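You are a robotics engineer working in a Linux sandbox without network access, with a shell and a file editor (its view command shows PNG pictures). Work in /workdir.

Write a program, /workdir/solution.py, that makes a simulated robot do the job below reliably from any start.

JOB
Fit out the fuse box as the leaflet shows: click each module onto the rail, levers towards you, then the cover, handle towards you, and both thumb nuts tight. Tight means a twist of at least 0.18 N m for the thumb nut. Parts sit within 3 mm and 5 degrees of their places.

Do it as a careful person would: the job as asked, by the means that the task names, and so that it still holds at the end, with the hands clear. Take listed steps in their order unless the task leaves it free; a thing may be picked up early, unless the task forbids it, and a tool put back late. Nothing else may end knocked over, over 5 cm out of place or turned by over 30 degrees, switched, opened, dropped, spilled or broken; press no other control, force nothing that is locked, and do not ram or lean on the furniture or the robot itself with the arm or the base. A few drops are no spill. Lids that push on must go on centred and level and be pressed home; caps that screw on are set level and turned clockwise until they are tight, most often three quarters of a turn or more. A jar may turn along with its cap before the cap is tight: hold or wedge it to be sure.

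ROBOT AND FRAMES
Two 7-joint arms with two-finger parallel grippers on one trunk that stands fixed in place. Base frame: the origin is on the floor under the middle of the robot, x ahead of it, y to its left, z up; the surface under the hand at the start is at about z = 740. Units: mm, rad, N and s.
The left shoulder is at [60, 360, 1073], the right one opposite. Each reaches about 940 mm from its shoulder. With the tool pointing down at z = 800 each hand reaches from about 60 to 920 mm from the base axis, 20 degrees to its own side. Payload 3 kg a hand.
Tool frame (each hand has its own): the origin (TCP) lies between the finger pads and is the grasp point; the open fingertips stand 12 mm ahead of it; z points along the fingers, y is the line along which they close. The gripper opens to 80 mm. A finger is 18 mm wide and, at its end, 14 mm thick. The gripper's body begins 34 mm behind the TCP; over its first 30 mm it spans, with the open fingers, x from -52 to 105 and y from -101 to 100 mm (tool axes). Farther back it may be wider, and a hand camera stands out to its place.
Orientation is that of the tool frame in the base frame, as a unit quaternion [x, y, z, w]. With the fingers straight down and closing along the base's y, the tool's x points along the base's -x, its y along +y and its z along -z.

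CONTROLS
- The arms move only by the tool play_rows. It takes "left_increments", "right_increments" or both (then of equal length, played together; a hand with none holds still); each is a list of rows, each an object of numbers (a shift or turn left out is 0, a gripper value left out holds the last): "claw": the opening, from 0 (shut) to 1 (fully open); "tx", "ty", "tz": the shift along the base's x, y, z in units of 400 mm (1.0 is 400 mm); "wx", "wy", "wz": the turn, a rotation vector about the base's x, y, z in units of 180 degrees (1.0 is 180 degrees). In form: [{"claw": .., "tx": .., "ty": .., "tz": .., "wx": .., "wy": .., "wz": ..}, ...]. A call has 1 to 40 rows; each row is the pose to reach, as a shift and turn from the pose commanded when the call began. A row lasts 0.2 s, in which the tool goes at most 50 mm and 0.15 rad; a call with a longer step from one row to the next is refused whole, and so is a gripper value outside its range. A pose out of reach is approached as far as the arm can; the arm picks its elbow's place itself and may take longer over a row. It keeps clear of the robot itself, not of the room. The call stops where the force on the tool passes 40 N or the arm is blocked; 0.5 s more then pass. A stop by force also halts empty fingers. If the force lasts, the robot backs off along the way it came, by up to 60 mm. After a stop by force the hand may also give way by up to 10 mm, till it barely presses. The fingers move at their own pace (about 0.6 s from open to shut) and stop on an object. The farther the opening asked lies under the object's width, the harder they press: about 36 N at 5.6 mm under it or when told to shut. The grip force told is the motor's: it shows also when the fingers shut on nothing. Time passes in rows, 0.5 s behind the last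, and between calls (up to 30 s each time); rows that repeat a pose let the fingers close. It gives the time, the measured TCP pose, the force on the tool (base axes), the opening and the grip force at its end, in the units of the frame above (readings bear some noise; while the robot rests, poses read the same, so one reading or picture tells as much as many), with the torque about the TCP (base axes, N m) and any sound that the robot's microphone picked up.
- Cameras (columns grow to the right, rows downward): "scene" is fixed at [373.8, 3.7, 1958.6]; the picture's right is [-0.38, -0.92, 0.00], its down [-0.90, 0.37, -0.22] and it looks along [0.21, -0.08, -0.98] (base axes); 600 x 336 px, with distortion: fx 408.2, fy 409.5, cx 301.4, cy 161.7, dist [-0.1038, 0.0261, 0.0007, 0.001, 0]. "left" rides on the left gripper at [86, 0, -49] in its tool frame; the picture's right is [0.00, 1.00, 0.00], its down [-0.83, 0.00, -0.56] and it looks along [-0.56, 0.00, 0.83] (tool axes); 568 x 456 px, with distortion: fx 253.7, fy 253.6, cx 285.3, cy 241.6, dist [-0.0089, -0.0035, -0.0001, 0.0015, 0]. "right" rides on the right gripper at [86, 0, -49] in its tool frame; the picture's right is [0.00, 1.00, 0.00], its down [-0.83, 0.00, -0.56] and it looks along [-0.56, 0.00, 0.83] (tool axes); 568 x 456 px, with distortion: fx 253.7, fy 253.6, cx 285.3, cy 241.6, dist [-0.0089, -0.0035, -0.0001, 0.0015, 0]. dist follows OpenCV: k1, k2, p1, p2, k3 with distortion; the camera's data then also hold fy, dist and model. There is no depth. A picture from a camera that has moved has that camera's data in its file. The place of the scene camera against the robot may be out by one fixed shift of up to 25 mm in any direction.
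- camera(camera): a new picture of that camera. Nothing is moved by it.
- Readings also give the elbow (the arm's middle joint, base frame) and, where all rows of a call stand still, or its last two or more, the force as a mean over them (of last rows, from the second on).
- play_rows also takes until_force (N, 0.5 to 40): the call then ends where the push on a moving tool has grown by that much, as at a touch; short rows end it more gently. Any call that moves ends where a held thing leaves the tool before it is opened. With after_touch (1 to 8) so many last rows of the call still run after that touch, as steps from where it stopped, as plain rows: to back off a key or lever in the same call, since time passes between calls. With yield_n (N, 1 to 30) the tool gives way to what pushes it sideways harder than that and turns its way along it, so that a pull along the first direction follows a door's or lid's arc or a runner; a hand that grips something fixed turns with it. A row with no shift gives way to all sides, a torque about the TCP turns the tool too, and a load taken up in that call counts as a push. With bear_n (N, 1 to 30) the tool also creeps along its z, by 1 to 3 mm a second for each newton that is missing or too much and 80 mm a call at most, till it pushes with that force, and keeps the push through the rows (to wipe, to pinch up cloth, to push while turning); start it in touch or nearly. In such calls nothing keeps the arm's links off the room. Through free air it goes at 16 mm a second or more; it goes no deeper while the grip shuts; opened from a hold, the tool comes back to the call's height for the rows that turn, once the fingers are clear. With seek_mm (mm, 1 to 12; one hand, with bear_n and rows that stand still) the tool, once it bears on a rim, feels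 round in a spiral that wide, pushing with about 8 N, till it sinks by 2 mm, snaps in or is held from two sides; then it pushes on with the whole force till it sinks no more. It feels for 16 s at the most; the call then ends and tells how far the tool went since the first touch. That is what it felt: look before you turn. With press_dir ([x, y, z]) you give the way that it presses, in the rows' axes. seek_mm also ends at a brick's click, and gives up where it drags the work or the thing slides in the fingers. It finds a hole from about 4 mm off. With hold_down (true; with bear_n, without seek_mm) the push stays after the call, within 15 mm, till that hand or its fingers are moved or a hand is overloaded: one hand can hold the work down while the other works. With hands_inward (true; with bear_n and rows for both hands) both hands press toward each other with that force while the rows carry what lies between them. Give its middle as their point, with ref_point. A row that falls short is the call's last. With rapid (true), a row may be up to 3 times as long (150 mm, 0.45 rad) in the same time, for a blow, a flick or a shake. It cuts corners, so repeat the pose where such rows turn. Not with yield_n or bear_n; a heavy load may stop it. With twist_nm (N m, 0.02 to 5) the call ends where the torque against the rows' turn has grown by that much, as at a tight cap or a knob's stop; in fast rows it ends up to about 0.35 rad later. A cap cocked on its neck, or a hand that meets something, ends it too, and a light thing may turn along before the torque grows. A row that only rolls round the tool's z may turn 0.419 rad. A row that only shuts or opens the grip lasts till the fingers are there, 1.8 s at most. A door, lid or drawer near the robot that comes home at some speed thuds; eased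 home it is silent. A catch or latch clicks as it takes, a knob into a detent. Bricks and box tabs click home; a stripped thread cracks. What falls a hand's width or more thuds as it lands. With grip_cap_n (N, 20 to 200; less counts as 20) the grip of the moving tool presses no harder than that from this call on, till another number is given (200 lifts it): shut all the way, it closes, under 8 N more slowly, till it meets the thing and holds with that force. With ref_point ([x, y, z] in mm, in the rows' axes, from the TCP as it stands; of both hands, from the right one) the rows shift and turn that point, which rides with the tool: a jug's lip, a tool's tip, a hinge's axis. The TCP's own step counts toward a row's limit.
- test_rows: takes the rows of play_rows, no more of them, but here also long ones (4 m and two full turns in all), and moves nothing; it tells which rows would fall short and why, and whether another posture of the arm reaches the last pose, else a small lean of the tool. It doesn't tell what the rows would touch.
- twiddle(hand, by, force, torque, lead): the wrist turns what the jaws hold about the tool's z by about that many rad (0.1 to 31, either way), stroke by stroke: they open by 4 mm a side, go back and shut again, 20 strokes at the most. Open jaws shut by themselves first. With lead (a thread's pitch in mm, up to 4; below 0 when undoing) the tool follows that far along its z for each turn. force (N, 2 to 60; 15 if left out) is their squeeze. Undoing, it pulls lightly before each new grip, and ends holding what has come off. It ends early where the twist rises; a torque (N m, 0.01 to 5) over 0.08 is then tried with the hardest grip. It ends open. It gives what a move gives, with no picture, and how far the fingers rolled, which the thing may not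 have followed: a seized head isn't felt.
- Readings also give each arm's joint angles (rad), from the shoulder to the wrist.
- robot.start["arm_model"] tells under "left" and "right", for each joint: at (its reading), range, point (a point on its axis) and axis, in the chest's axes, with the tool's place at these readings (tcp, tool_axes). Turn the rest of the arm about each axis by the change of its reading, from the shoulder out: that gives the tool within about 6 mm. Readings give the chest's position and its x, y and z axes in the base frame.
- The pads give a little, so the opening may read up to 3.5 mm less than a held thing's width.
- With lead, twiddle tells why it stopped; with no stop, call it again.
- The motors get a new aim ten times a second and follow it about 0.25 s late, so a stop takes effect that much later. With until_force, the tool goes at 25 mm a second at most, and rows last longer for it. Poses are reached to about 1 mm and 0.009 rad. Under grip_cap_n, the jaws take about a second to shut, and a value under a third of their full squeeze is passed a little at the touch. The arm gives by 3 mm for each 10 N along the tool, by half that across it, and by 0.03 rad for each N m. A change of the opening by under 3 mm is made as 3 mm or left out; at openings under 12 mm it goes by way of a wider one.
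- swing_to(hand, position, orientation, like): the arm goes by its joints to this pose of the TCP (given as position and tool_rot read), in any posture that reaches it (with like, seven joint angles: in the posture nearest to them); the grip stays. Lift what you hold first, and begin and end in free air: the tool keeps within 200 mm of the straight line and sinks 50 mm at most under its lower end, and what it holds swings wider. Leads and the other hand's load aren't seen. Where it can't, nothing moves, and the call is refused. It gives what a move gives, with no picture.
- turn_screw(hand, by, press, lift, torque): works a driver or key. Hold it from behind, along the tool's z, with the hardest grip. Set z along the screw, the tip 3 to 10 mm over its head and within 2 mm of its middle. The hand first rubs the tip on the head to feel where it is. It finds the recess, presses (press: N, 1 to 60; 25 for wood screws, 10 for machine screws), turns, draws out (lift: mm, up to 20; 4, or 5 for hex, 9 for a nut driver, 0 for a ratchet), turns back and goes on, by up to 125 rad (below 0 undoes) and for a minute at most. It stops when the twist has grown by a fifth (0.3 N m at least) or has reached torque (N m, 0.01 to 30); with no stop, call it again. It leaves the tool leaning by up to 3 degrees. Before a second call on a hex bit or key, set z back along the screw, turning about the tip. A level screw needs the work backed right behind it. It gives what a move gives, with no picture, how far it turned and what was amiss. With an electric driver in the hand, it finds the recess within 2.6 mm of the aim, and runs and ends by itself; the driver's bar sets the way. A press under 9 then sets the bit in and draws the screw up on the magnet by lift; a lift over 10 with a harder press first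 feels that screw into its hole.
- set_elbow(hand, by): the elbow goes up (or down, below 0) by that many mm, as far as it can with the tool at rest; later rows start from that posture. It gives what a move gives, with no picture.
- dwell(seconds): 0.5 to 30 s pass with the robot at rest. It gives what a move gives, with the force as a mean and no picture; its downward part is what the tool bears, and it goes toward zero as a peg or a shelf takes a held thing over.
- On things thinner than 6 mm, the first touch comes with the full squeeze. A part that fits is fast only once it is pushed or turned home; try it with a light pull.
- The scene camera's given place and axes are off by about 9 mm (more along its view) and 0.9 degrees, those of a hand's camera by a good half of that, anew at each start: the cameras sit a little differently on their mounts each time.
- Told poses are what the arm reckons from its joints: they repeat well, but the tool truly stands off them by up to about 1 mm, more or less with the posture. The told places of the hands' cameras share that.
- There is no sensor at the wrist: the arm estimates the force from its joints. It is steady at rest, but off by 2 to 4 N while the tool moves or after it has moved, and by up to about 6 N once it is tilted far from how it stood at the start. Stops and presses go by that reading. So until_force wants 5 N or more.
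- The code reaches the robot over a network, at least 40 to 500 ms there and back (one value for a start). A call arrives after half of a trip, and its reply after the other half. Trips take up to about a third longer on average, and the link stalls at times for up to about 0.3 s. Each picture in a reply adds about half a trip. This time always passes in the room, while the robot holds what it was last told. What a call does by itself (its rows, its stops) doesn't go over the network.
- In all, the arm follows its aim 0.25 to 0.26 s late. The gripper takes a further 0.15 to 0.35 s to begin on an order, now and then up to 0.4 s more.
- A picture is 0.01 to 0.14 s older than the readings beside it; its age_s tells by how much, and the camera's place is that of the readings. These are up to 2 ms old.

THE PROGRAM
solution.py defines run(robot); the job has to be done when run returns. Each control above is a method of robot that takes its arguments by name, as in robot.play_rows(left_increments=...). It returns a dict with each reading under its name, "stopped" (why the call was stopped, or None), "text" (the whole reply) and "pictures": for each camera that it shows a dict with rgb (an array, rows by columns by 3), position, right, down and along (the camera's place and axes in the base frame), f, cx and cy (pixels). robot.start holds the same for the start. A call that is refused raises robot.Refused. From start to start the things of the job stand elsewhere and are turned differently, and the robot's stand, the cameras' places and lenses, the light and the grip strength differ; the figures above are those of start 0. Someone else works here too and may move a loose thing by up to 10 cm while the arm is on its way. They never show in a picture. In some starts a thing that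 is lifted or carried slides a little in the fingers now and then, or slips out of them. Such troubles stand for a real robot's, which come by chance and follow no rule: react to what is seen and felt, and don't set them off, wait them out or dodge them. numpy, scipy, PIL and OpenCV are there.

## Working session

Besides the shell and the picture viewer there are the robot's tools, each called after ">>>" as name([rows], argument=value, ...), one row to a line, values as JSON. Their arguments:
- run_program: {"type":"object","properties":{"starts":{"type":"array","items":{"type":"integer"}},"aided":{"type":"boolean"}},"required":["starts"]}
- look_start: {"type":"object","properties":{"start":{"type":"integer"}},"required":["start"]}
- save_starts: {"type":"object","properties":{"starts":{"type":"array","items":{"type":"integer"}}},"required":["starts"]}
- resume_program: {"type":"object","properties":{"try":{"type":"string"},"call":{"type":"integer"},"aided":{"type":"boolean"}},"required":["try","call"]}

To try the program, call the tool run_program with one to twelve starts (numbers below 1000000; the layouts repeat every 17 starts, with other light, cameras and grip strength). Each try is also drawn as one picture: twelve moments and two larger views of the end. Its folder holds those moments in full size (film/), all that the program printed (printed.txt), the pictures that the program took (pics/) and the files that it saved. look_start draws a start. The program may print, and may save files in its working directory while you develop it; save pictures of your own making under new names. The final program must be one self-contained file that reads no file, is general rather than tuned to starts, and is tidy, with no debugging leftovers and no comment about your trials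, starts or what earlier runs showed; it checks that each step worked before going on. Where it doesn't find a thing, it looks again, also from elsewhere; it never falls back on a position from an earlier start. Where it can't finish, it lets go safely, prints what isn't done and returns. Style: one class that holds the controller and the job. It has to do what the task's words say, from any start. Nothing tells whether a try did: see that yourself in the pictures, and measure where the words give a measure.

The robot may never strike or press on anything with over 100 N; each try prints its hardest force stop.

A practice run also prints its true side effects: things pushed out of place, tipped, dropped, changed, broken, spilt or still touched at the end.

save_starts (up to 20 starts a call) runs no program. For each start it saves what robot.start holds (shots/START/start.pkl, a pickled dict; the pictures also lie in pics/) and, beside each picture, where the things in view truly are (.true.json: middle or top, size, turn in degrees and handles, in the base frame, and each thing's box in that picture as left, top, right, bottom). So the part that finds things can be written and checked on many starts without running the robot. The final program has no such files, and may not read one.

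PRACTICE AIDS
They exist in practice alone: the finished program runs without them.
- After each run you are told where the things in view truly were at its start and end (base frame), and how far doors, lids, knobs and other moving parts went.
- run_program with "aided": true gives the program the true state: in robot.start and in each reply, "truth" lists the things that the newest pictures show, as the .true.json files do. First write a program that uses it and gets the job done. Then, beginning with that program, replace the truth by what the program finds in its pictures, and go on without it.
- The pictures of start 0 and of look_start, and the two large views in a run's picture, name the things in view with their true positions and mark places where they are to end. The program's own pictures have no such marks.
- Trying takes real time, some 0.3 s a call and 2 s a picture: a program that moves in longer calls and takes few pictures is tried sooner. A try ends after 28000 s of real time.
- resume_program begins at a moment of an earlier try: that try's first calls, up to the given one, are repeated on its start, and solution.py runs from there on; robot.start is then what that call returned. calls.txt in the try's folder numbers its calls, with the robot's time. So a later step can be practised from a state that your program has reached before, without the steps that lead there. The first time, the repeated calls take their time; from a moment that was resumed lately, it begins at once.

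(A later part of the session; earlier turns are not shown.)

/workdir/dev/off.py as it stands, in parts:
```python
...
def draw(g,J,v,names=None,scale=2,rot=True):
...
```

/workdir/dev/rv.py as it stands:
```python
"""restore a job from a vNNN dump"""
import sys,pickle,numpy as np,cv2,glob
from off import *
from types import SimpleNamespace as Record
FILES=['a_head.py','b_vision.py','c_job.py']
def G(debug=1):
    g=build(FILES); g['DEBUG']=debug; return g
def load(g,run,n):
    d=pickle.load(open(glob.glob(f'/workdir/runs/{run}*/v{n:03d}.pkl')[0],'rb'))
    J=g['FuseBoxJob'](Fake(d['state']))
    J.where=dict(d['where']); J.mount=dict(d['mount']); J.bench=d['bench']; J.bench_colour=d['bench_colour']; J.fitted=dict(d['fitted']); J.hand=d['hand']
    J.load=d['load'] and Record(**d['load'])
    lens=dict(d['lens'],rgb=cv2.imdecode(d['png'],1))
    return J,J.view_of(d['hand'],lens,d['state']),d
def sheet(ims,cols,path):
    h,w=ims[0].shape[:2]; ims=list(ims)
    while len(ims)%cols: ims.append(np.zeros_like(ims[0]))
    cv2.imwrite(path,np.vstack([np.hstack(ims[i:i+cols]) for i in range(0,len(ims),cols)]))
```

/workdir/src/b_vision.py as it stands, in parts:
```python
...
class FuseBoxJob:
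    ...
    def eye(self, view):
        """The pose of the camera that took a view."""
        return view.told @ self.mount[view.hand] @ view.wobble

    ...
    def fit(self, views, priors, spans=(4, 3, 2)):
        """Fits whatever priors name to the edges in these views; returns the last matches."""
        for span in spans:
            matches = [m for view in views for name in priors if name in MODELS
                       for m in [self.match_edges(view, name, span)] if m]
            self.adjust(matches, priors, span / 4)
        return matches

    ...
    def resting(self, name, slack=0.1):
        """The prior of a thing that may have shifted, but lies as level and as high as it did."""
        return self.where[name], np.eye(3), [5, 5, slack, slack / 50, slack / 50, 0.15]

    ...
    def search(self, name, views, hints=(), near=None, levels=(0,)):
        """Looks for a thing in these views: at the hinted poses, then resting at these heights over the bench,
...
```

View /tmp/a.png

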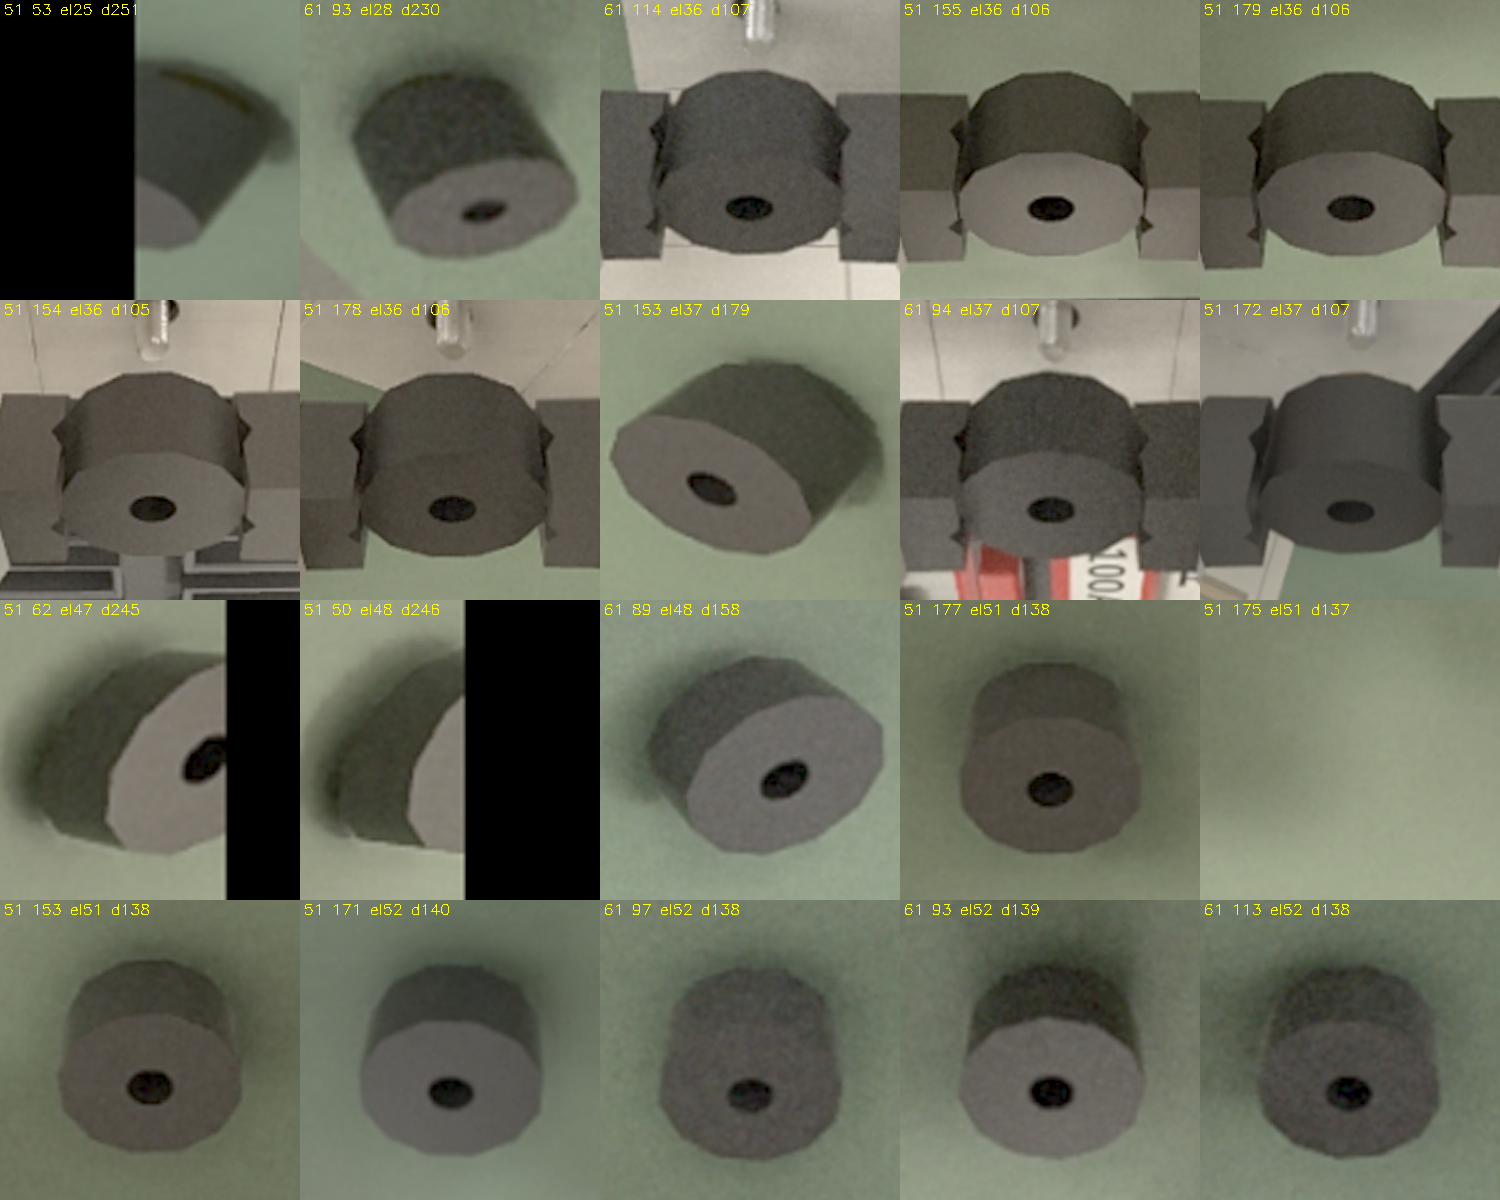

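```bash
cd /workdir; grep -v "^      >" runs/013_start52/printed.txt | grep -v "^  \[v0[0-9][0-9]\] \(left\|right\) .*cpu [0-9]$" | cut -c1-220 | sed -n 1,75p
```

```text
   cal right 0.93 [711.43   8.94 746.75]
   cal right 0.86 [712.93   6.07 746.46]
   cal right 0.86 [713.34   6.24 744.35]
   cal right 0.86 [710.36   8.37 744.37]
   cal right 0.83 [713.06   6.81 743.29]
   cal left 0.8 [704.54   7.   738.56]
   cal left 0.94 [703.41   8.18 741.33]
   cal left 0.85 [707.62   1.01 741.94]
   cal left 0.85 [704.33   8.5  740.28]
   cal left 0.89 [711.06  13.   741.68]
   cal left 0.67 [711.09   1.67 739.89]
    found case 0.9 0.82 [709.7   7.1 740. ] [0. 0. 1.] 0 of 1
    found leaflet 0.81 0.32 [906.   13.1 740. ] [-0.5   0.    0.87] 1 of 2
    found holder 0.42 0.22 [710.8 323.5 740. ] [0. 0. 1.] 2 of 5
    found cover 0.94 0.98 [ 814.  -427.7  740. ] [0. 0. 1.] -37 of 2
    found purple 0.85 0.15 [768.  300.  746.2] [ 0. -0.  1.] 0 of 1
    found blue 0.89 0.43 [652.  238.5 746.8] [0.   0.01 1.  ] 0 of 3
    found orange 0.84 0.25 [652.1 406.6 746.3] [ 0. -0.  1.] 0 of 1
    found yellow 0.86 0.26 [768.  344.2 746.6] [0. 0. 1.] 0 of 1
    found green 0.91 0.1 [651.8 364.6 746.8] [0. 0. 1.] 0 of 1
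    found holder 0.84 0.33 [709.5 322.7 739.8] [0. 0. 1.] 0 of 1
    found black 0.89 0.13 [651.8 322.3 747. ] [-0.  0.  1.] 0 of 1
    found blank 0.78 0.87 [492.6 288.3 748.5] [ 0.  1. -0.] 7 of 3
    found grey 0.97 0.5 [864.7 456.6 757.5] [-0. -1.  0.] -101 of 3
    found red 0.97 0.44 [768.2 247.1 746.4] [0.01 0.   1.  ] 0 of 1
    found first nut 0.8 0.56 [ 616.6 -236.5  740. ] [-0.  0.  1.] -120 of 2
    found second nut 0.78 0.41 [ 503.7 -208.   740. ] [ 0. -0.  1.] -114 of 2
== black 48.7
  plan black weighed 2 cpu 32
      0 left part [652. 323. 747.] [0. 0. 1.] grip [ 0.  0. 61.] w 45 lean 1 yaw -90 posture [508.  31. -40.] cost 0.15
      1 left part [710.  25. 759.] [0. 0. 1.] grip [ 0.  0. 61.] w 45 lean 0 yaw -90 posture [645.  50. -18.] cost 0.0
  [v015] left [652.1 320.9 919.8] t 81.4 cpu 32
    found black 0.87 -0.08 [652.4 321.6 746.1] [ 0. -0.  1.] 0 of 10
  [v016] left [651.9 322.3 852.5] t 83.5 cpu 32
Setback: the black isn't where it was.
  [v017] left [ 480.1  399.9 1000.3] t 89.9 cpu 33
  [v018] left [739.3 379.9 999.8] t 93.1 cpu 33
  [v019] left [720.8 119.8 999.9] t 96.4 cpu 33
  [v020] left [619.7  59.9 980.2] t 99.9 cpu 33
  [v021] left [480.7  79.9 999.6] t 103.4 cpu 33
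  [v022] left [620.4  99.8 980.6] t 107.2 cpu 33
  [v023] left [619.3 400.8 979.9] t 109.9 cpu 33
  [v024] right [ 479.8 -519.8  999.9] t 115.4 cpu 33
  [v025] right [ 730.1 -500.   999.5] t 118.1 cpu 34
  [v026] right [ 720.1 -199.8 1000.5] t 120.8 cpu 34
  [v027] right [ 620.4 -140.5  980.3] t 124.2 cpu 34
  [v028] right [ 480.  -160.5 1000.2] t 127.7 cpu 34
  [v029] right [ 619.6 -169.8  979.3] t 131.4 cpu 34
  [v030] right [ 619.6 -480.   980.1] t 134.3 cpu 34
    found case 0.89 0.81 [710.    7.2 739.9] [0. 0. 1.] 0 of 1
    found leaflet 0.96 0.32 [906.4  13.7 740.1] [-0.5   0.    0.87] 2 of 1
    found cover 0.93 0.92 [ 814.  -427.5  740. ] [0. 0. 1.] -37 of 1
    found purple 0.93 0.27 [768.  300.3 746.5] [0. 0. 1.] 0 of 1
    found blue 0.89 0.45 [652.1 238.1 746.7] [0. 0. 1.] 0 of 1
    found orange 0.91 0.29 [652.2 406.5 746.2] [ 0. -0.  1.] 0 of 1
    found yellow 0.89 0.3 [768.1 344.2 746.9] [0. 0. 1.] 0 of 1
    found green 0.89 0.11 [651.9 364.5 746.4] [-0.  0.  1.] 0 of 1
    found holder 0.86 0.35 [709.6 322.3 739.6] [0. 0. 1.] 0 of 1
    found blank 0.82 0.88 [492.8 288.3 748.5] [ 0.  1. -0.] 7 of 1
    found grey 0.98 0.51 [864.9 456.5 757.5] [-0. -1.  0.] -101 of 1
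    found red 0.96 0.45 [768.2 247.2 746.3] [0. 0. 1.] 0 of 1
    found first nut 0.8 0.49 [ 616.9 -236.2  740. ] [-0.  0.  1.] -123 of 1
    found second nut 0.8 0.36 [ 503.8 -208.1  740. ] [ 0. -0.  1.] -119 of 1
    found black 0.9 0.18 [652.  322.2 746.8] [ 0. -0.  1.] 0 of 1
  plan black weighed 2 cpu 50
      0 left part [652. 322. 747.] [ 0. -0.  1.] grip [ 0.  0. 61.] w 45 lean 0 yaw -90 posture [508.  31. -41.] cost 0.25
      1 left part [710.  25. 759.] [0. 0. 1.] grip [ 0.  0. 61.] w 45 lean 0 yaw -90 posture [645.  50. -18.] cost 0.1
  [v031] left [651.8 323.8 920.7] t 158.7 cpu 50
    found black 0.87 -0.08 [652.3 321.9 746.8] [-0. -0.  1.] 0 of 10
  [v032] left [652.1 321.9 852.4] t 161.0 cpu 50
Setback: the black isn't where it was.
  [v033] left [ 479.6  399.9 1000.2] t 167.8 cpu 51
  [v034] left [740.4 379.5 999.9] t 170.3 cpu 52
  [v035] left [ 719.6  119.7 1000.1] t 173.0 cpu 52
  [v036] left [620.3  60.9 980.2] t 176.5 cpu 52
```

```bash
cd /workdir; sed -n 478,600p runs/013_start66/printed.txt | cut -c1-200 | grep -v "^      >" | grep -v "^  \[v.*\(999\|1000\|979\|980\)\." | head -60
```

```text
  plan blank weighed 2 cpu 73
      0 right part [449. -80. 859.] [-0. -0.  1.] grip [ 0.   2.9 60.8] w 45 lean 0 yaw 135 posture [395.  37. -55.] cost 0.0
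      2 right part [ 674. -259.  759.] [-0.  0.  1.] grip [ 0.   2.9 60.8] w 45 lean 0 yaw 90 posture [536.  36. -36.] cost 0.31
  [v075] right [ 674.9 -263.5  910.4] t 624.0 cpu 73
    grip blank 0.77 [17, 17, 20, 19, 6, 6, 22, 16, 15, 25, 1, 14] [0.13 0.24 0.8  0.03 0.36 0.01]
    case 0.91 [ 674.33 -168.84  739.88] -0.01
  [v076] right [ 674.6 -264.4  834.7] t 629.2 cpu 74
    still 0.48
  [v077] right [ 675.3 -264.3  910.4] t 633.0 cpu 74
    grip blank 0.7 [26, 29, 22, 22, 18, 14, 8, 12, 19, 9, 28, 7] [-0.37 -0.1  -0.28  0.03 -0.76  0.01]
    case 0.92 [ 674.   -168.89  739.42] -0.0
    pressed -0.03 True
  [v078] right [ 679.5 -261.8  885.6] t 655.3 cpu 75
    case 0.91 [ 674.58 -169.09  740.  ] -0.04
    seated blank 0.35 [ 2.42  0.65  0.26 -0.26  0.57 -0.48]
Setback: the blank doesn't sit in its place.
    found case 0.89 0.4 [ 674.4 -169.6  739.8] [-0.  0.  1.] 0 of 1
    found leaflet 0.9 0.31 [ 874.6 -167.2  740.1] [-0.5   0.    0.87] 0 of 1
    found cover 0.92 0.85 [ 809.3 -574.7  740.1] [-0. -0.  1.] -92 of 1
    found holder 0.69 0.85 [677.4 155.5 739.2] [0. 0. 1.] 0 of 1
    found grey 0.95 0.59 [803.9 336.3 757.4] [-0. -1. -0.] 140 of 1
    found red 0.97 0.7 [791.3  66.  757.6] [ 0. -1.  0.] -124 of 1
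    found first nut 0.76 0.52 [ 577.9 -503.6  740. ] [-0.  0.  1.] 146 of 1
    found second nut 0.78 0.51 [ 613.3 -427.4  740. ] [ 0. -0.  1.] 41 of 1
    found blank 0.89 0.1 [ 676.3 -259.6  762.4] [ 0.07 -0.02  1.  ] -179 of 1
  plan blank weighed 6 cpu 85
      0 right part [ 676. -260.  762.] [ 0.1 -0.   1. ] grip [ 0.  3. 61.] w 45 lean 4 yaw 91 posture [555.  42. -39.] cost 0.17
      2 right part [ 674. -260.  759.] [ 0. -0.  1.] grip [ 0.  3. 61.] w 45 lean 0 yaw 90 posture [536.  36. -36.] cost 0.41
  [v093] right [ 683.5 -263.8  919.8] t 731.5 cpu 85
    found blank 0.86 0.12 [ 675.7 -259.6  762.1] [ 0.08 -0.01  1.  ] -179 of 1
  [v094] right [ 684.3 -263.4  867.8] t 733.5 cpu 86
    found blank 0.88 0.11 [ 675.7 -260.1  762.3] [0.08 0.01 1.  ] -179 of 1
  plan blank weighed 2 cpu 86
      0 right part [ 676. -260.  859.] [0.1 0.  1. ] grip [ 0.   2.9 61.6] w 45 lean 5 yaw 91 posture [561.  54. -37.] cost 0.0
      2 right part [ 674. -260.  759.] [ 0. -0.  1.] grip [ 0.   2.9 61.6] w 45 lean 0 yaw 90 posture [536.  36. -36.] cost 0.31
  [v095] right [ 673.9 -265.1  909.7] t 745.5 cpu 86
    grip blank 0.79 [27, 23, 23, 21, 9, 1, 23, 30, 30, 25, -1, 10] [-0.99  0.07  1.09 -0.03 -1.39  0.15]
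    case 0.89 [ 674.12 -169.16  739.83] -0.03
  [v096] right [ 674.9 -264.2  836.1] t 751.1 cpu 87
    still 0.5
  [v097] right [ 673.4 -264.3  911.6] t 755.0 cpu 87
    grip blank 0.65 [22, 18, 13, 18, 18, 17, -12, 5, 14, -5, 15, -10] [ 0.01  0.01 -0.01 -0.02  0.12  0.12]
    case 0.89 [ 674.2  -169.2   739.82] -0.06
    pressed -0.56 True
  [v098] right [ 673.9 -260.6  873.1] t 775.2 cpu 88
    case 0.88 [ 674.51 -169.62  739.02] -0.05
    seated blank 0.52 [ 0.    0.17 -0.02  0.61  0.09  0.06]
```

```bash
cd /workdir; sed -n 484,515p runs/013_start66/printed.txt | cut -c1-200; echo ...; grep -n "pressed -0.56" runs/013_start66/printed.txt; sed -n 575,600p runs/013_start66/printed.txt | cut -c1-200
```

```text
      2 right part [ 674. -259.  759.] [-0.  0.  1.] grip [ 0.   2.9 60.8] w 45 lean 0 yaw 90 posture [536.  36. -36.] cost 0.31
      > r [ 674.1 -264.2  909.8] miss [-0.8 -0.2 -1.  -0.2  0.1 -0.1] F [ 0.8 -0.5  2.3] w 44.3 
      > r [ 674.1 -264.2  909.8] miss [ 0.8  0.7  0.6  0.6  0.1 -0.1] F [ 2.2 -0.1  0.8] w 44.3 
  [v075] right [ 674.9 -263.5  910.4] t 624.0 cpu 73
    grip blank 0.77 [17, 17, 20, 19, 6, 6, 22, 16, 15, 25, 1, 14] [0.13 0.24 0.8  0.03 0.36 0.01]
    case 0.91 [ 674.33 -168.84  739.88] -0.01
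      > r [ 674.6 -264.5  834.5] miss [ 0.   0.1  0.2 -0.2 -0.2 -0.1] F [-0.8 -1.7  3.5] w 44.3 {'until_force': 8}
  [v076] right [ 674.6 -264.4  834.7] t 629.2 cpu 74
    still 0.48
      > r [ 674.6 -264.4  846.7] miss [-0.7 -0.3 -0.5 -0.  -0.   0. ] F [0.5 0.1 1.1] w 44.3 
      > r [ 674.6 -264.5  910.5] miss [ 0.7  0.2 -0.1  0.1  0.1  0. ] F [ 0.7 -0.7  1.2] w 44.3 
  [v077] right [ 675.3 -264.3  910.4] t 633.0 cpu 74
    grip blank 0.7 [26, 29, 22, 22, 18, 14, 8, 12, 19, 9, 28, 7] [-0.37 -0.1  -0.28  0.03 -0.76  0.01]
    case 0.92 [ 674.   -168.89  739.42] -0.0
      > r [ 674.2 -264.1  833.7] miss [ 0.2 -0.1  0.7 -0.3 -0.2  0.1] F [1.4 0.2 1.9] w 44.3 {'until_force': 8}
      > r [ 674.2 -261.6  827.7] miss [-0.4 -0.2 -0.2  0.2  0.3  0.1] F [ 0.5 -0.4  2.7] w 44.3 
      > r [ 674.2 -261.6  824.5] miss [-0.1 -0.1  2.1  0.2  0.3  0.1] F [ 0.  -0.9  6.5] w 44.3 
      > r [ 674.2 -261.6  823.6] miss [ 0.   0.2  2.1 -0.1 -0.1  0.1] F [-2.1 -1.6 10.2] w 44.3 
      > r [ 674.2 -261.6  822.7] miss [ 0.7  0.3  2.4 -0.   0.   0.1] F [-2.8 -2.3 14.1] w 44.3 
      > r [ 674.2 -261.6  822.1] miss [ 0.5  0.2  2.  -0.  -0.3  0.1] F [-2.4 -2.2 19.4] w 44.3 
      > r [ 674.2 -261.6  821.1] miss [ 0.6  0.   2.2  0.  -0.4  0.1] F [-2.4 -0.7 22.5] w 44.3 
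      > r [ 674.2 -261.6  820.3] miss [ 0.8 -0.3  2.2  0.2  0.1  0.1] F [-3.  -2.2 27.3] w 44.3 
      > r [ 674.2 -261.6  819.5] miss [ 1.1 -0.1  2.6  0.1  0.4 -0. ] F [-1.4 -0.6 22. ] w 44.3 
      > r [ 674.2 -261.6  819.1] miss [ 0.6 -0.2  0.6  0.1  0.2  0.1] F [-2.9 -0.4  8.4] w 44.5  heard: snap
    pressed -0.03 True
      > r [ 679.  -261.7  835.9] miss [-0.2 -0.4 -3.3 -0.3 -0.1 -0.2] F [ 0.5 -0.7  1.1] w 44.5  heard: pop
      > r [ 678.8 -262.1  832.6] miss [-0.2  0.   0.   0.2  0.  -0.2] F [ 0.6 -0.5  1.8] w 57.4 
      > r [ 678.9 -262.1  885.6] miss [ 0.6  0.3  0.  -0.2 -0.   0. ] F [ 0.  -0.2  0.7] w 57.4 
  [v078] right [ 679.5 -261.8  885.6] t 655.3 cpu 75
    case 0.91 [ 674.58 -169.09  740.  ] -0.04
    seated blank 0.35 [ 2.42  0.65  0.26 -0.26  0.57 -0.48]
Setback: the blank doesn't sit in its place.
...
594:    pressed -0.56 True
    grip blank 0.79 [27, 23, 23, 21, 9, 1, 23, 30, 30, 25, -1, 10] [-0.99  0.07  1.09 -0.03 -1.39  0.15]
    case 0.89 [ 674.12 -169.16  739.83] -0.03
      > r [ 674.1 -264.1  835.6] miss [ 0.8 -0.1  0.5  0.1  0.2  0. ] F [0.1 0.3 2.5] w 44.3 {'until_force': 8}
  [v096] right [ 674.9 -264.2  836.1] t 751.1 cpu 87
    still 0.5
      > r [ 674.9 -264.2  848.1] miss [ 0.1  0.1  0.  -0.  -0.  -0.2] F [0.6 0.3 0.8] w 44.3 
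      > r [ 674.1 -264.1  911.6] miss [-0.7 -0.2  0.  -0.2 -0.2  0. ] F [ 0.8 -0.6  1.6] w 44.3 
  [v097] right [ 673.4 -264.3  911.6] t 755.0 cpu 87
    grip blank 0.65 [22, 18, 13, 18, 18, 17, -12, 5, 14, -5, 15, -10] [ 0.01  0.01 -0.01 -0.02  0.12  0.12]
    case 0.89 [ 674.2  -169.2   739.82] -0.06
      > r [ 674.1 -264.2  835.6] miss [ 0.2  0.5  0.   0.   0.1 -0.1] F [-0.5 -0.6  3.6] w 44.3 {'until_force': 8}
      > r [ 674.1 -261.7  829.6] miss [-0.   0.   0.   0.   0.1 -0.1] F [-1.2 -2.4  1.2] w 44.3 
      > r [ 674.1 -261.7  826.6] miss [ 0.6 -0.1  2.3  0.   0.1  0.3] F [-1.5 -1.6  7.4] w 44.3 
      > r [ 674.1 -261.7  825.9] miss [ 0.3  0.4  1.8 -0.1 -0.5  0.4] F [ 0.3 -1.7  9.9] w 44.3 
      > r [ 674.1 -261.7  824.7] miss [ 0.8  0.4  2.6 -0.   0.1  0.4] F [-2.  -1.3 15.9] w 44.3 
      > r [ 674.1 -261.7  824.3] miss [ 0.7  0.3  2.6  0.1 -0.3  0.3] F [-2.2 -0.8 19.7] w 44.3 
      > r [ 674.1 -261.7  823.9] miss [ 0.7 -0.2  1.   0.3 -0.1  0.1] F [-0.9  0.4 21.5] w 44.3 
      > r [ 674.1 -261.7  821.9] miss [ 1.   0.2  2.3  0.  -0.  -0.1] F [ 0.3 -0.8 24.9] w 44.3 
      > r [ 674.1 -261.7  821.2] miss [ 0.4  0.  -0.2 -0.1 -0.2 -0.4] F [ 3.1 -1.  22.6] w 44.5  heard: snap
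    pressed -0.56 True
      > r [ 678.7 -260.5  833.4] miss [ -4.2  -1.2 -12.4  -0.2   1.   -0.8] F [-0.3 -1.1  3.1] w 44.3 
      > r [ 674.5 -261.7  821. ] miss [0. 0. 0. 0. 0. 0.] F [-0.4 -1.1  2.6] w 58.3 
      > r [ 674.3 -260.4  874. ] miss [-0.4 -0.2 -0.9 -0.  -0.   0. ] F [1.1 0.4 1.7] w 58.3 
  [v098] right [ 673.9 -260.6  873.1] t 775.2 cpu 88
    case 0.88 [ 674.51 -169.62  739.02] -0.05
    seated blank 0.52 [ 0.    0.17 -0.02  0.61  0.09  0.06]
```

```bash
cd /workdir/dev; export OMP_NUM_THREADS=1 OPENBLAS_NUM_THREADS=1; cat > t13.py <<'E'
from rv import *
g=G(2)
ims=[]
J,v,d=load(g,'013_start52',16)
ims.append(draw(g,J,v,names=['black'],scale=1.5,rot=False))
print(J.search('black',[v],[J.where['black']],levels=()))
for n in (76,78,98):
    J,v,d=load(g,'013_start66',n)
    ims.append(draw(g,J,v,names=['blank'],scale=1.5,rot=False))
ims=[(255*(im/255.)**0.7).astype(np.uint8) for im in ims]
sheet(ims,2,'/tmp/a.png')
E
python3 t13.py
```

```text
      cand black 0.91 -0.12 [652.32 321.76 746.61] [-0. -0.  1.] 0
      cand black 0.91 -0.12 [652.32 321.75 746.6 ] [-0. -0.  1.] 0
False
```

View /tmp/a.png

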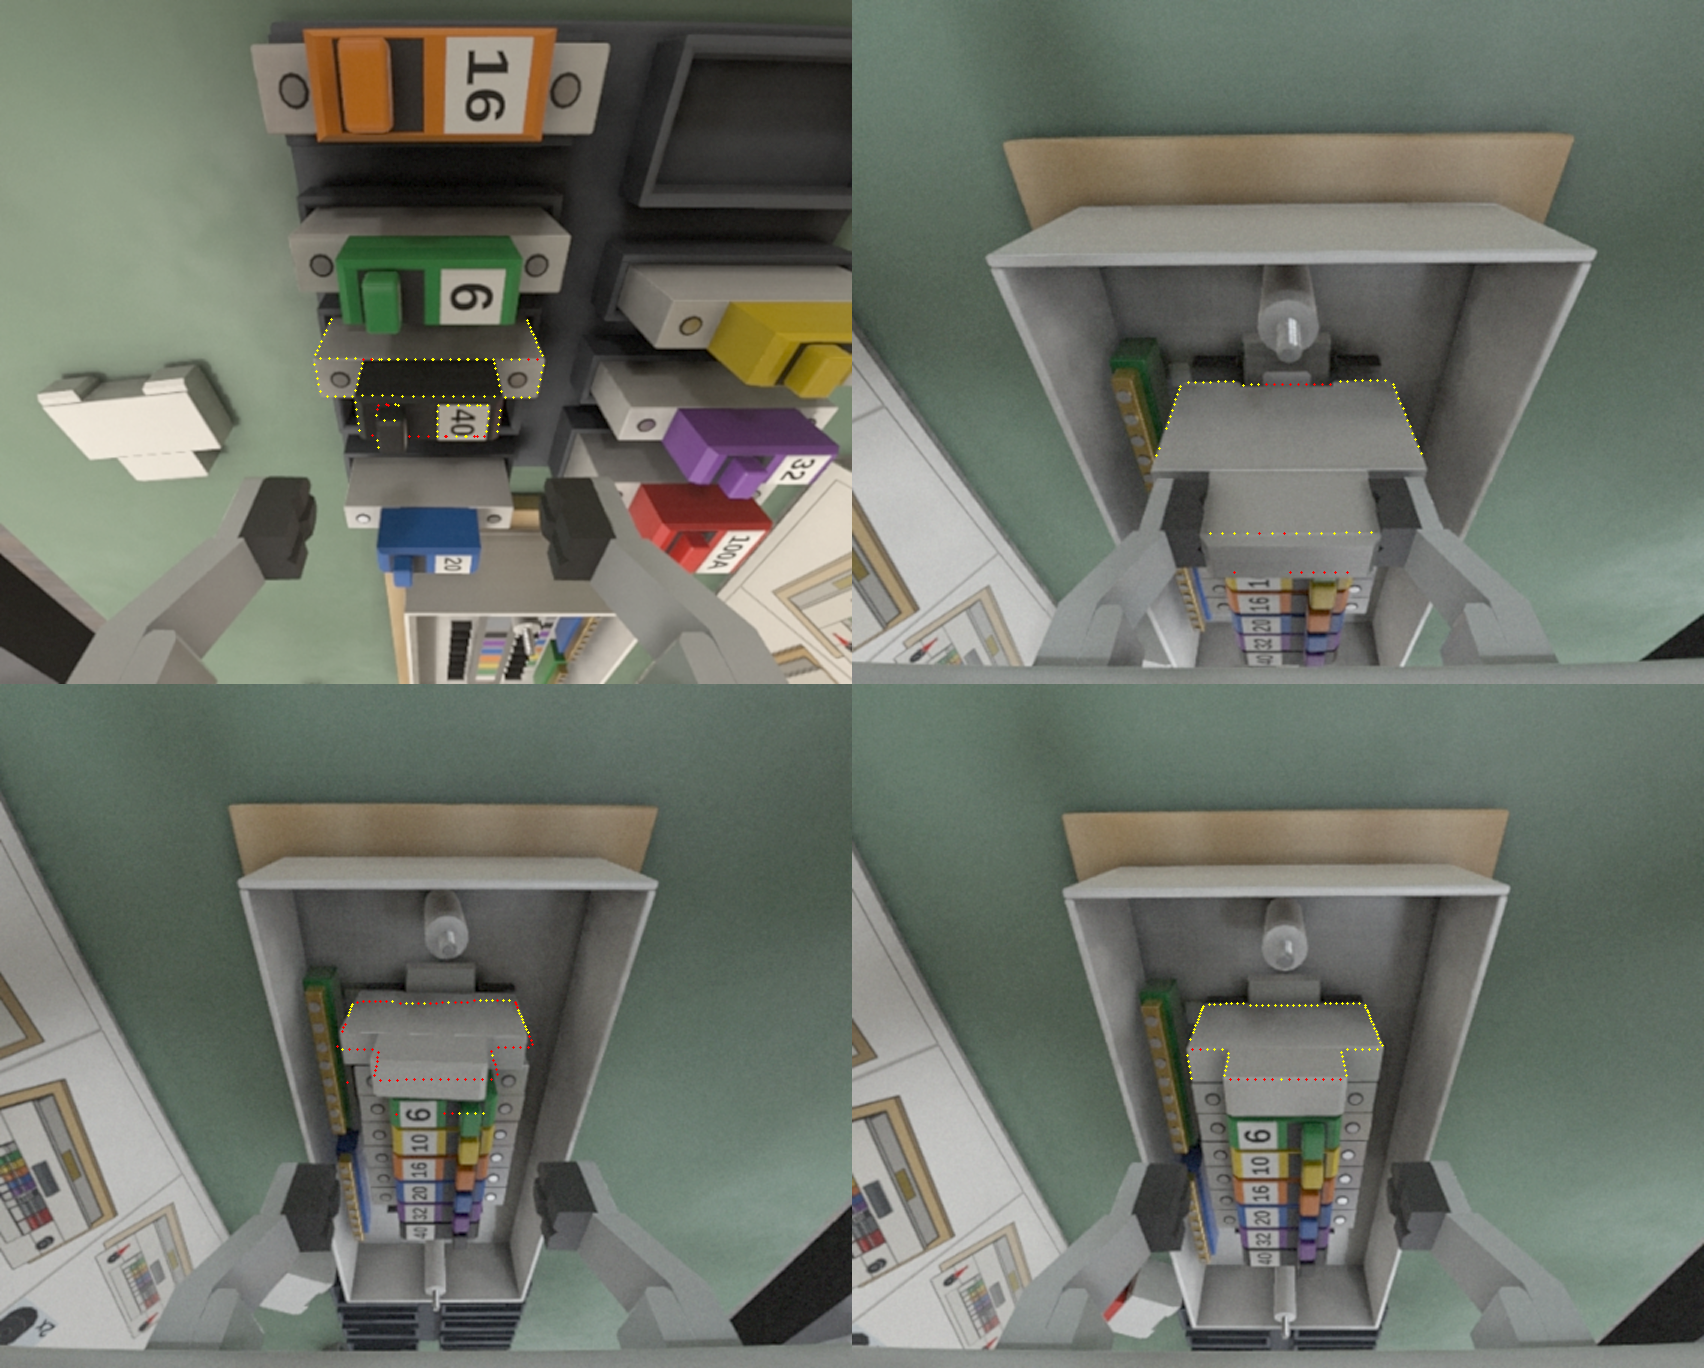

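```bash
cd /workdir; python3 - <<'E'
import re,glob,numpy as np
for run in ('013_start51','013_start61','013_start66'):
    L=open(f'runs/{run}/printed.txt').read().split('\n')
    def parse(l):
        a=re.findall(r'\[([^\]]*)\]',l); return [np.array(x.split(),float) for x in a[:3]]
    for i,l in enumerate(L):
        if 'heard: snap' in l:
            j=i
            while L[j-1].startswith('      >') and 'until' not in L[j-1]: j-=1
            seq=[parse(x) for x in L[j+1:i+1]]
            st=np.cumsum([s[1][2] for s in seq])
            s=' '.join(f'{a:.0f}:{q[2][2]:.0f}' for a,q in zip(st,seq))
            nxt=[x for x in L[i+1:i+3] if x.startswith('      >')][0]
            p=parse(nxt); z0=seq[-1][0][2]+seq[-1][1][2]
            print(run[-2:],s,'STOP' if 'stopped' in l else '', '| relief moved',round(p[0][2]+p[1][2]-z0,1),'F',p[2], 'pop' if 'pop' in nxt else '')
E
grep -h "seated\|still\|pressed" runs/013_start{51,61,66}/printed.txt | awk '{printf "%s;", $0} /seated/{print ""}' | sed 's/  */ /g' | cut -c1-200
```

```text
51 2:3 4:7 6:11 9:15 11:18 13:24 16:26 16:-0 STOP | relief moved 0.0 F [-0.9 -2.3 -1.2] 
51 2:2 4:5 6:11 8:15 10:20 10:1 STOP | relief moved -0.1 F [ 0.1 -3.2  0.9] 
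51 2:3 4:6 6:10 8:14 7:14  | relief moved 0.0 F [ 1.1 -0.4  0.6] 
51 2:0 3:5 5:11 5:11  | relief moved 0.0 F [-1.3 -0.9  1.5] 
51 2:2 4:8 6:11 8:13 10:18 10:19  | relief moved 0.0 F [ 4.2 -2.8  1.7] 
51 1:2 3:6 6:11 8:14 10:20 13:26 16:30 18:36 17:-4 STOP | relief moved 0.1 F [ 0.3 -0.7  1.7] 
51 1:2 2:7 5:11 6:14 9:17 8:19  | relief moved 0.0 F [-1.  -2.   2.5] 
51 1:3 4:7 6:11 7:13 8:15  | relief moved 0.0 F [-0.3 -0.7  1.1] 
51 1:2 4:7 6:11 8:14 10:19 10:18  | relief moved -0.0 F [ 1.2 -0.7  2. ] 
61 1:1 3:5 5:9 7:12 7:12  | relief moved 0.0 F [-1.6 -1.7  1.2] 
61 2:3 4:6 6:10 8:14 10:19 10:17  | relief moved -0.0 F [-0.1  1.7  0.9] 
61 2:3 3:7 6:12 8:13 10:18 10:16  | relief moved 0.0 F [-2.   0.   0.5] 
61 2:2 3:6 6:9 8:13 10:17 10:16  | relief moved 0.0 F [-0.9  1.6  1.3] 
61 2:2 4:6 7:11 8:15 10:19 10:16  | relief moved 0.0 F [ 1.3 -1.1 -0.8] 
61 1:2 4:6 5:9 7:13 7:11  | relief moved 0.1 F [-1.3  0.1  0.4] 
61 2:4 4:9 7:14 9:18 11:24 10:21  | relief moved 0.0 F [5.6 1.3 0.7] 
61 2:1 4:5 6:8 8:12 8:12  | relief moved 0.0 F [ 0.8  3.6 -2.7] 
61 2:3 4:7 6:12 8:16 11:20 10:21  | relief moved 0.0 F [0.3 0.1 0.8] 
66 2:6 4:8 6:12 8:17 11:20 13:24 13:2 STOP | relief moved 0.0 F [ 0.7 -0.4  2. ] 
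66 2:4 3:8 6:13 8:15 10:20 9:20  | relief moved 0.0 F [1.4 0.2 2.5] 
66 1:5 3:9 4:12 6:13 10:20 10:20  | relief moved 0.0 F [ 3.  -0.9  2.4] 
66 1:5 3:10 5:12 7:17 10:21 10:22  | relief moved 0.0 F [1.  1.3 1.6] 
66 2:6 4:10 6:14 8:18 11:21 13:24 16:29 16:5 STOP | relief moved -0.6 F [ 1.1 -1.1  1.8] 
66 1:5 3:8 5:12 7:16 9:21 11:25 14:30 15:3 STOP | relief moved -0.1 F [ 1.  -0.4  2.7] 
66 2:6 4:10 7:14 9:19 11:22 13:27 16:22 16:8  | relief moved 12.9 F [ 0.5 -0.7  1.1] pop
66 2:7 4:10 7:16 9:20 10:22 13:25 12:23  | relief moved 0.0 F [-0.3 -1.1  3.1] 
66 2:3 3:7 6:11 8:16 8:16  | relief moved -0.1 F [ 0.7 -1.   0.8] 
 still 0.88; seated black 0.89 [ 0.21 0.45 0.06 0.43 -0.11 0.01];
 still 0.88; seated purple 0.96 [-0.06 0.45 0.06 0.62 -0.15 0.18];
 still 0.9; pressed 0.03 True; seated blue 0.88 [ 0.36 0.5 0.09 1.39 -0.13 0.14];
 still 0.95; pressed 1.63 True; seated orange 0.9 [ 0.62 0.65 0.98 0.7 -0.01 0.26];
 still 0.79; pressed 0.09 True; seated yellow 0.78 [-0.03 0.82 -0. -0.34 0.05 0.24];
 still 0.88; seated green 0.94 [0.16 0.58 0.12 0.42 0.17 0.01];
 still 0.59; pressed -0.71 True; seated blank 0.7 [0.41 0.28 0.16 0.67 0.01 0.11];
 still 0.85; pressed 1.12 True; seated grey 0.84 [ 0.44 -0.35 0.45 0.21 -0.35 -0.15];
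 still 0.87; pressed 0.67 True; seated red 0.95 [ 0.29 -0.68 0.2 -0.96 -0.02 -0.09];
 seated cover 0.91 [-0.38 -0.22 0.6 -0.05 0.15 -0.04];
 seated first nut 0.79 [ 0.34 0.23 -0.28 0.06 -0.09 0. ];
 still 0.81; pressed -0.27 True; seated black 0.94 [ 0.32 -0.44 0.09 -0.42 0.08 0.13];
 still 0.64; pressed 0.3 True; seated purple 0.8 [ 0.26 0.76 0.03 -0.31 -0.07 0.21];
 still 0.77; pressed -0.22 True; seated blue 0.78 [ 0.09 0.4 0.03 -0.15 -0.03 0.11];
 still 0.78; pressed -0.21 True; seated orange 0.74 [ 0.27 0.93 -0.05 -0.35 0.13 0.26];
 still 0.84; pressed 0.36 True; seated yellow 0.83 [ 0.37 0.84 -0.09 -0.33 0.09 0.16];
 still 0.77; pressed -0.21 True; seated green 0.83 [ 0.18 0.72 -0.09 -0.28 -0.04 0.25];
 still 0.5; pressed 0.82 True; seated blank 0.71 [ 0.42 0.43 0.34 0.44 0.07 -0.11];
 still 0.85; pressed 0.11 True; seated grey 0.79 [ 0.28 -0.53 -0.15 0.18 -0.12 0.04];
 still 0.91; pressed 0.08 True; seated red 0.95 [ 0.26 -0.7 0.03 -0.73 -0.07 0.16];
 seated cover 0.85 [-0.03 -0.34 -0.23 -0.02 -0.09 -0.12];
 seated first nut 0.78 [ 0.02 0.25 -0.11 0.02 -0.03 0. ];
 seated second nut 0.75 [-0.06 -0.11 -0.11 0.03 0.07 0. ];
 still 0.86; seated black 0.91 [ 0.35 0.61 0.03 0.4 -0.12 0.01];
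 still 0.85; pressed -0.09 True; seated purple 0.95 [ 0.51 0.54 -0.1 0.45 -0.04 0.23];
 still 0.87; pressed -0.2 True; seated blue 0.95 [ 0.48 0.58 0.03 0.34 -0.06 0.11];
 still 0.91; pressed 0.08 True; seated orange 0.96 [0.51 0.67 0.13 0.73 0.03 0.07];
 still 0.89; seated yellow 0.96 [0.03 0.47 0.11 1.05 0.02 0.18];
 still 0.89; seated green 0.95 [ 0.41 0.26 0.12 0.98 0.12 -0.02];
 still 0.48; pressed -0.03 True; seated blank 0.35 [ 2.42 0.65 0.26 -0.26 0.57 -0.48];
 still 0.5; pressed -0.56 True; seated blank 0.52 [ 0. 0.17 -0.02 0.61 0.09 0.06];
 still 0.83; pressed 0.84 True; seated grey 0.75 [ 0.45 -0.21 0.13 0.05 -0.2 -0.02];
```

```bash
cd /workdir/dev; export OMP_NUM_THREADS=1 OPENBLAS_NUM_THREADS=1; cat > m_nut.py <<'E'
from rv import *
g=G(0)
V=[('013_start51',153,'first nut'),('013_start51',171,'first nut'),('013_start51',177,'second nut'),('013_start61',93,'first nut'),('013_start61',113,'second nut'),('013_start51',153,'second nut'),('013_start61',93,'second nut'),('013_start61',89,'first nut')]
L=[(load(g,r,n),k) for r,n,k in V]
def test(r,z0,z1,h):
    parts=[g['cylinder'](0,0,r,(z0,z1),'black'),g['cylinder'](0,0,h,(z1,z1+.05),'hole'),g['cylinder'](0,0,8,(0,z0),'wood')]
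    m=g['part_model'](parts,5,(0,0,9),'black',[np.eye(4)])
    out=[]
    for (J,v,d),k in L:
        g['MODELS'][k]=m; J.where=dict(d['where']); J.where[k]=g['levelled'](J.where[k]); J.where[k][2,3]=740
        ms=J.fit([v],{k:J.resting(k,0.01)},(4,3,2,2))
        out.append(np.mean(np.minimum(ms[0].miss,1.5)))
    return np.array(out)
best=[12.8,3,17,2.8]
for it in range(2):
  for i,rng in enumerate([np.arange(12.2,13.3,.2),np.arange(1,5.1,.5),np.arange(15.5,18.1,.5),np.arange(2.4,3.5,.2)]):
    sc=[]
    for x in rng:
        p=list(best); p[i]=x; sc.append(test(*p).mean())
    best[i]=rng[np.argmin(sc)]; print(i,np.round(rng,1),np.round(sc,3))
print(best,test(*best))
E
python3 m_nut.py; grep -h -A12 '"name": "thumb nut"' /workdir/shots/0/pics/*scene*.true.json | head -40
```

```text
{"time_s": 0.0, "things": [{"name": "fuse box case", "centre": [675.0, -170.0, 779.0], "size": [360.0, 184.0, 79.0], "yaw": -90.0, "tilt": 0, "foot_top_z": [740.0, 819.0], "box": [254, 100, 384, 194]}, {"name": "fuse box cover", "centre": [715.0, -539.0, 755.0], "size": [329.0, 153.0, 30.0], "yaw": -92.0, "tilt": 0, "foot_top_z": [740.0, 770.0], "box": [364, 53, 478, 98]}, {"name": "red isolator", "centre": [733.0, 70.0, 784.0], "size": [35.0, 80.0, 75.0], "yaw": -90.0, "tilt": 0, "foot_top_z": [746.0, 822.0], "box": [226, 138, 248, 170]}, {"name": "grey trip switch", "centre": [853.0, 278.0, 758.0], "size": [35.0, 80.0, 75.0], "yaw": 43.0, "tilt": 90, "foot_top_z": [740.0, 775.0], "box": [144, 128, 176, 159]}, {"name": "black breaker", "centre": [617.0, 145.0, 784.0], "size": [17.0, 80.0, 75.0], "yaw": -90.0, "tilt": 0, "foot_top_z": [746.0, 822.0], "box": [218, 185, 235, 214]}, {"name": "purple breaker", "centre": [733.0, 123.0, 784.0], "size": [17.0, 80.0, 75.0], "yaw": -90.0, "tilt":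 0, "foot_top_z": [746.0, 822.0], "box": [213, 146, 229, 175]}, {"name": "blue breaker", "centre": [617.0, 61.0, 784.0], "size": [17.0, 80.0, 75.0], "yaw": -90.0, "tilt": 0, "foot_top_z": [746.0, 822.0], "box": [246, 174, 262, 203]}, {"name": "orange breaker", "centre": [617.0, 229.0, 784.0], "size": [17.0, 80.0, 75.0], "yaw": -90.0, "tilt": 0, "foot_top_z": [746.0, 822.0], "box": [192, 196, 204, 212]}, {"name": "yellow breaker", "centre": [733.0, 167.0, 784.0], "size": [17.0, 80.0, 75.0], "yaw": -90.0, "tilt": 0, "foot_top_z": [746.0, 822.0], "box": [199, 152, 215, 181]}, {"name": "green breaker", "centre": [617.0, 187.0, 784.0], "size": [17.0, 80.0, 75.0], "yaw": -90.0, "tilt": 0, "foot_top_z": [746.0, 822.0], "box": [205, 190, 222, 219]}, {"name": "blank module", "centre": [518.0, 325.0, 749.0], "size": [17.0, 80.0, 68.0], "yaw": 143.0, "tilt": 90, "foot_top_z": [740.0, 757.0]}, {"name": "thumb nut", "centre": [487.0, -443.0, 748.0], "size": [26.0, 26.0, 17.0], "yaw": 175.0, "tilt": 0, "foot_top_z": [740.0, 757.0]}, {"name": "thumb nut", "centre": [511.0, -328.0, 748.0], "size": [26.0, 26.0, 17.0], "yaw": 69.0, "tilt": 0, "foot_top_z": [740.0, 757.0], "box": [384, 169, 394, 179]}, {"name": "breaker holder", "centre": [675.0, 145.0, 752.0], "size": [206.0, 216.0, 24.0], "yaw": -90.0, "tilt": 0, "foot_top_z": [740.0, 764.0], "box": [179, 139, 266, 224]}, {"name": "leaflet", "centre": [968.0, -170.0, 873.0], "size": [420.0, 193.0, 265.0], "yaw": -90.0, "tilt": 0, "foot_top_z": [740.0, 1005.0], "box": [196, -22, 355, 113]}]}Traceback (most recent call last):
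  File "/workdir/dev/m_nut.py", line 19, in <module>
    p=list(best); p[i]=x; sc.append(test(*p).mean())
                                    ~~~~^^^^
  File "/workdir/dev/m_nut.py", line 12, in test
    out.append(np.mean(np.minimum(ms[0].miss,1.5)))
                                  ~~^^^
IndexError: list index out of range
```

```bash
cd /workdir/dev; export OMP_NUM_THREADS=1 OPENBLAS_NUM_THREADS=1; sed -i 's/out.append(np.mean(np.minimum(ms\[0\].miss,1.5)))/out.append(np.mean(np.minimum(ms[0].miss,1.5)) if ms else 1.5)/' m_nut.py; python3 m_nut.py
```

```text
0 [12.2 12.4 12.6 12.8 13.  13.2] [0.77 0.62 0.54 0.62 0.81 0.99]
1 [1.  1.5 2.  2.5 3.  3.5 4.  4.5 5. ] [0.69 0.71 0.69 0.61 0.54 0.49 0.5  0.55 0.61]
2 [15.5 16.  16.5 17.  17.5 18. ] [0.8  0.69 0.55 0.49 0.57 0.68]
3 [2.4 2.6 2.8 3.  3.2 3.4] [0.55 0.53 0.49 0.45 0.44 0.48]
0 [12.2 12.4 12.6 12.8 13.  13.2] [0.74 0.56 0.44 0.51 0.7  0.91]
1 [1.  1.5 2.  2.5 3.  3.5 4.  4.5 5. ] [0.63 0.65 0.63 0.56 0.49 0.44 0.45 0.5  0.56]
2 [15.5 16.  16.5 17.  17.5 18. ] [0.74 0.63 0.49 0.44 0.52 0.63]
3 [2.4 2.6 2.8 3.  3.2 3.4] [0.55 0.53 0.49 0.45 0.44 0.48]
[np.float64(12.599999999999998), np.float64(3.5), np.float64(17.0), np.float64(3.2000000000000006)] [0.25 0.27 0.27 0.29 0.29 0.39 0.24 1.5 ]
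```

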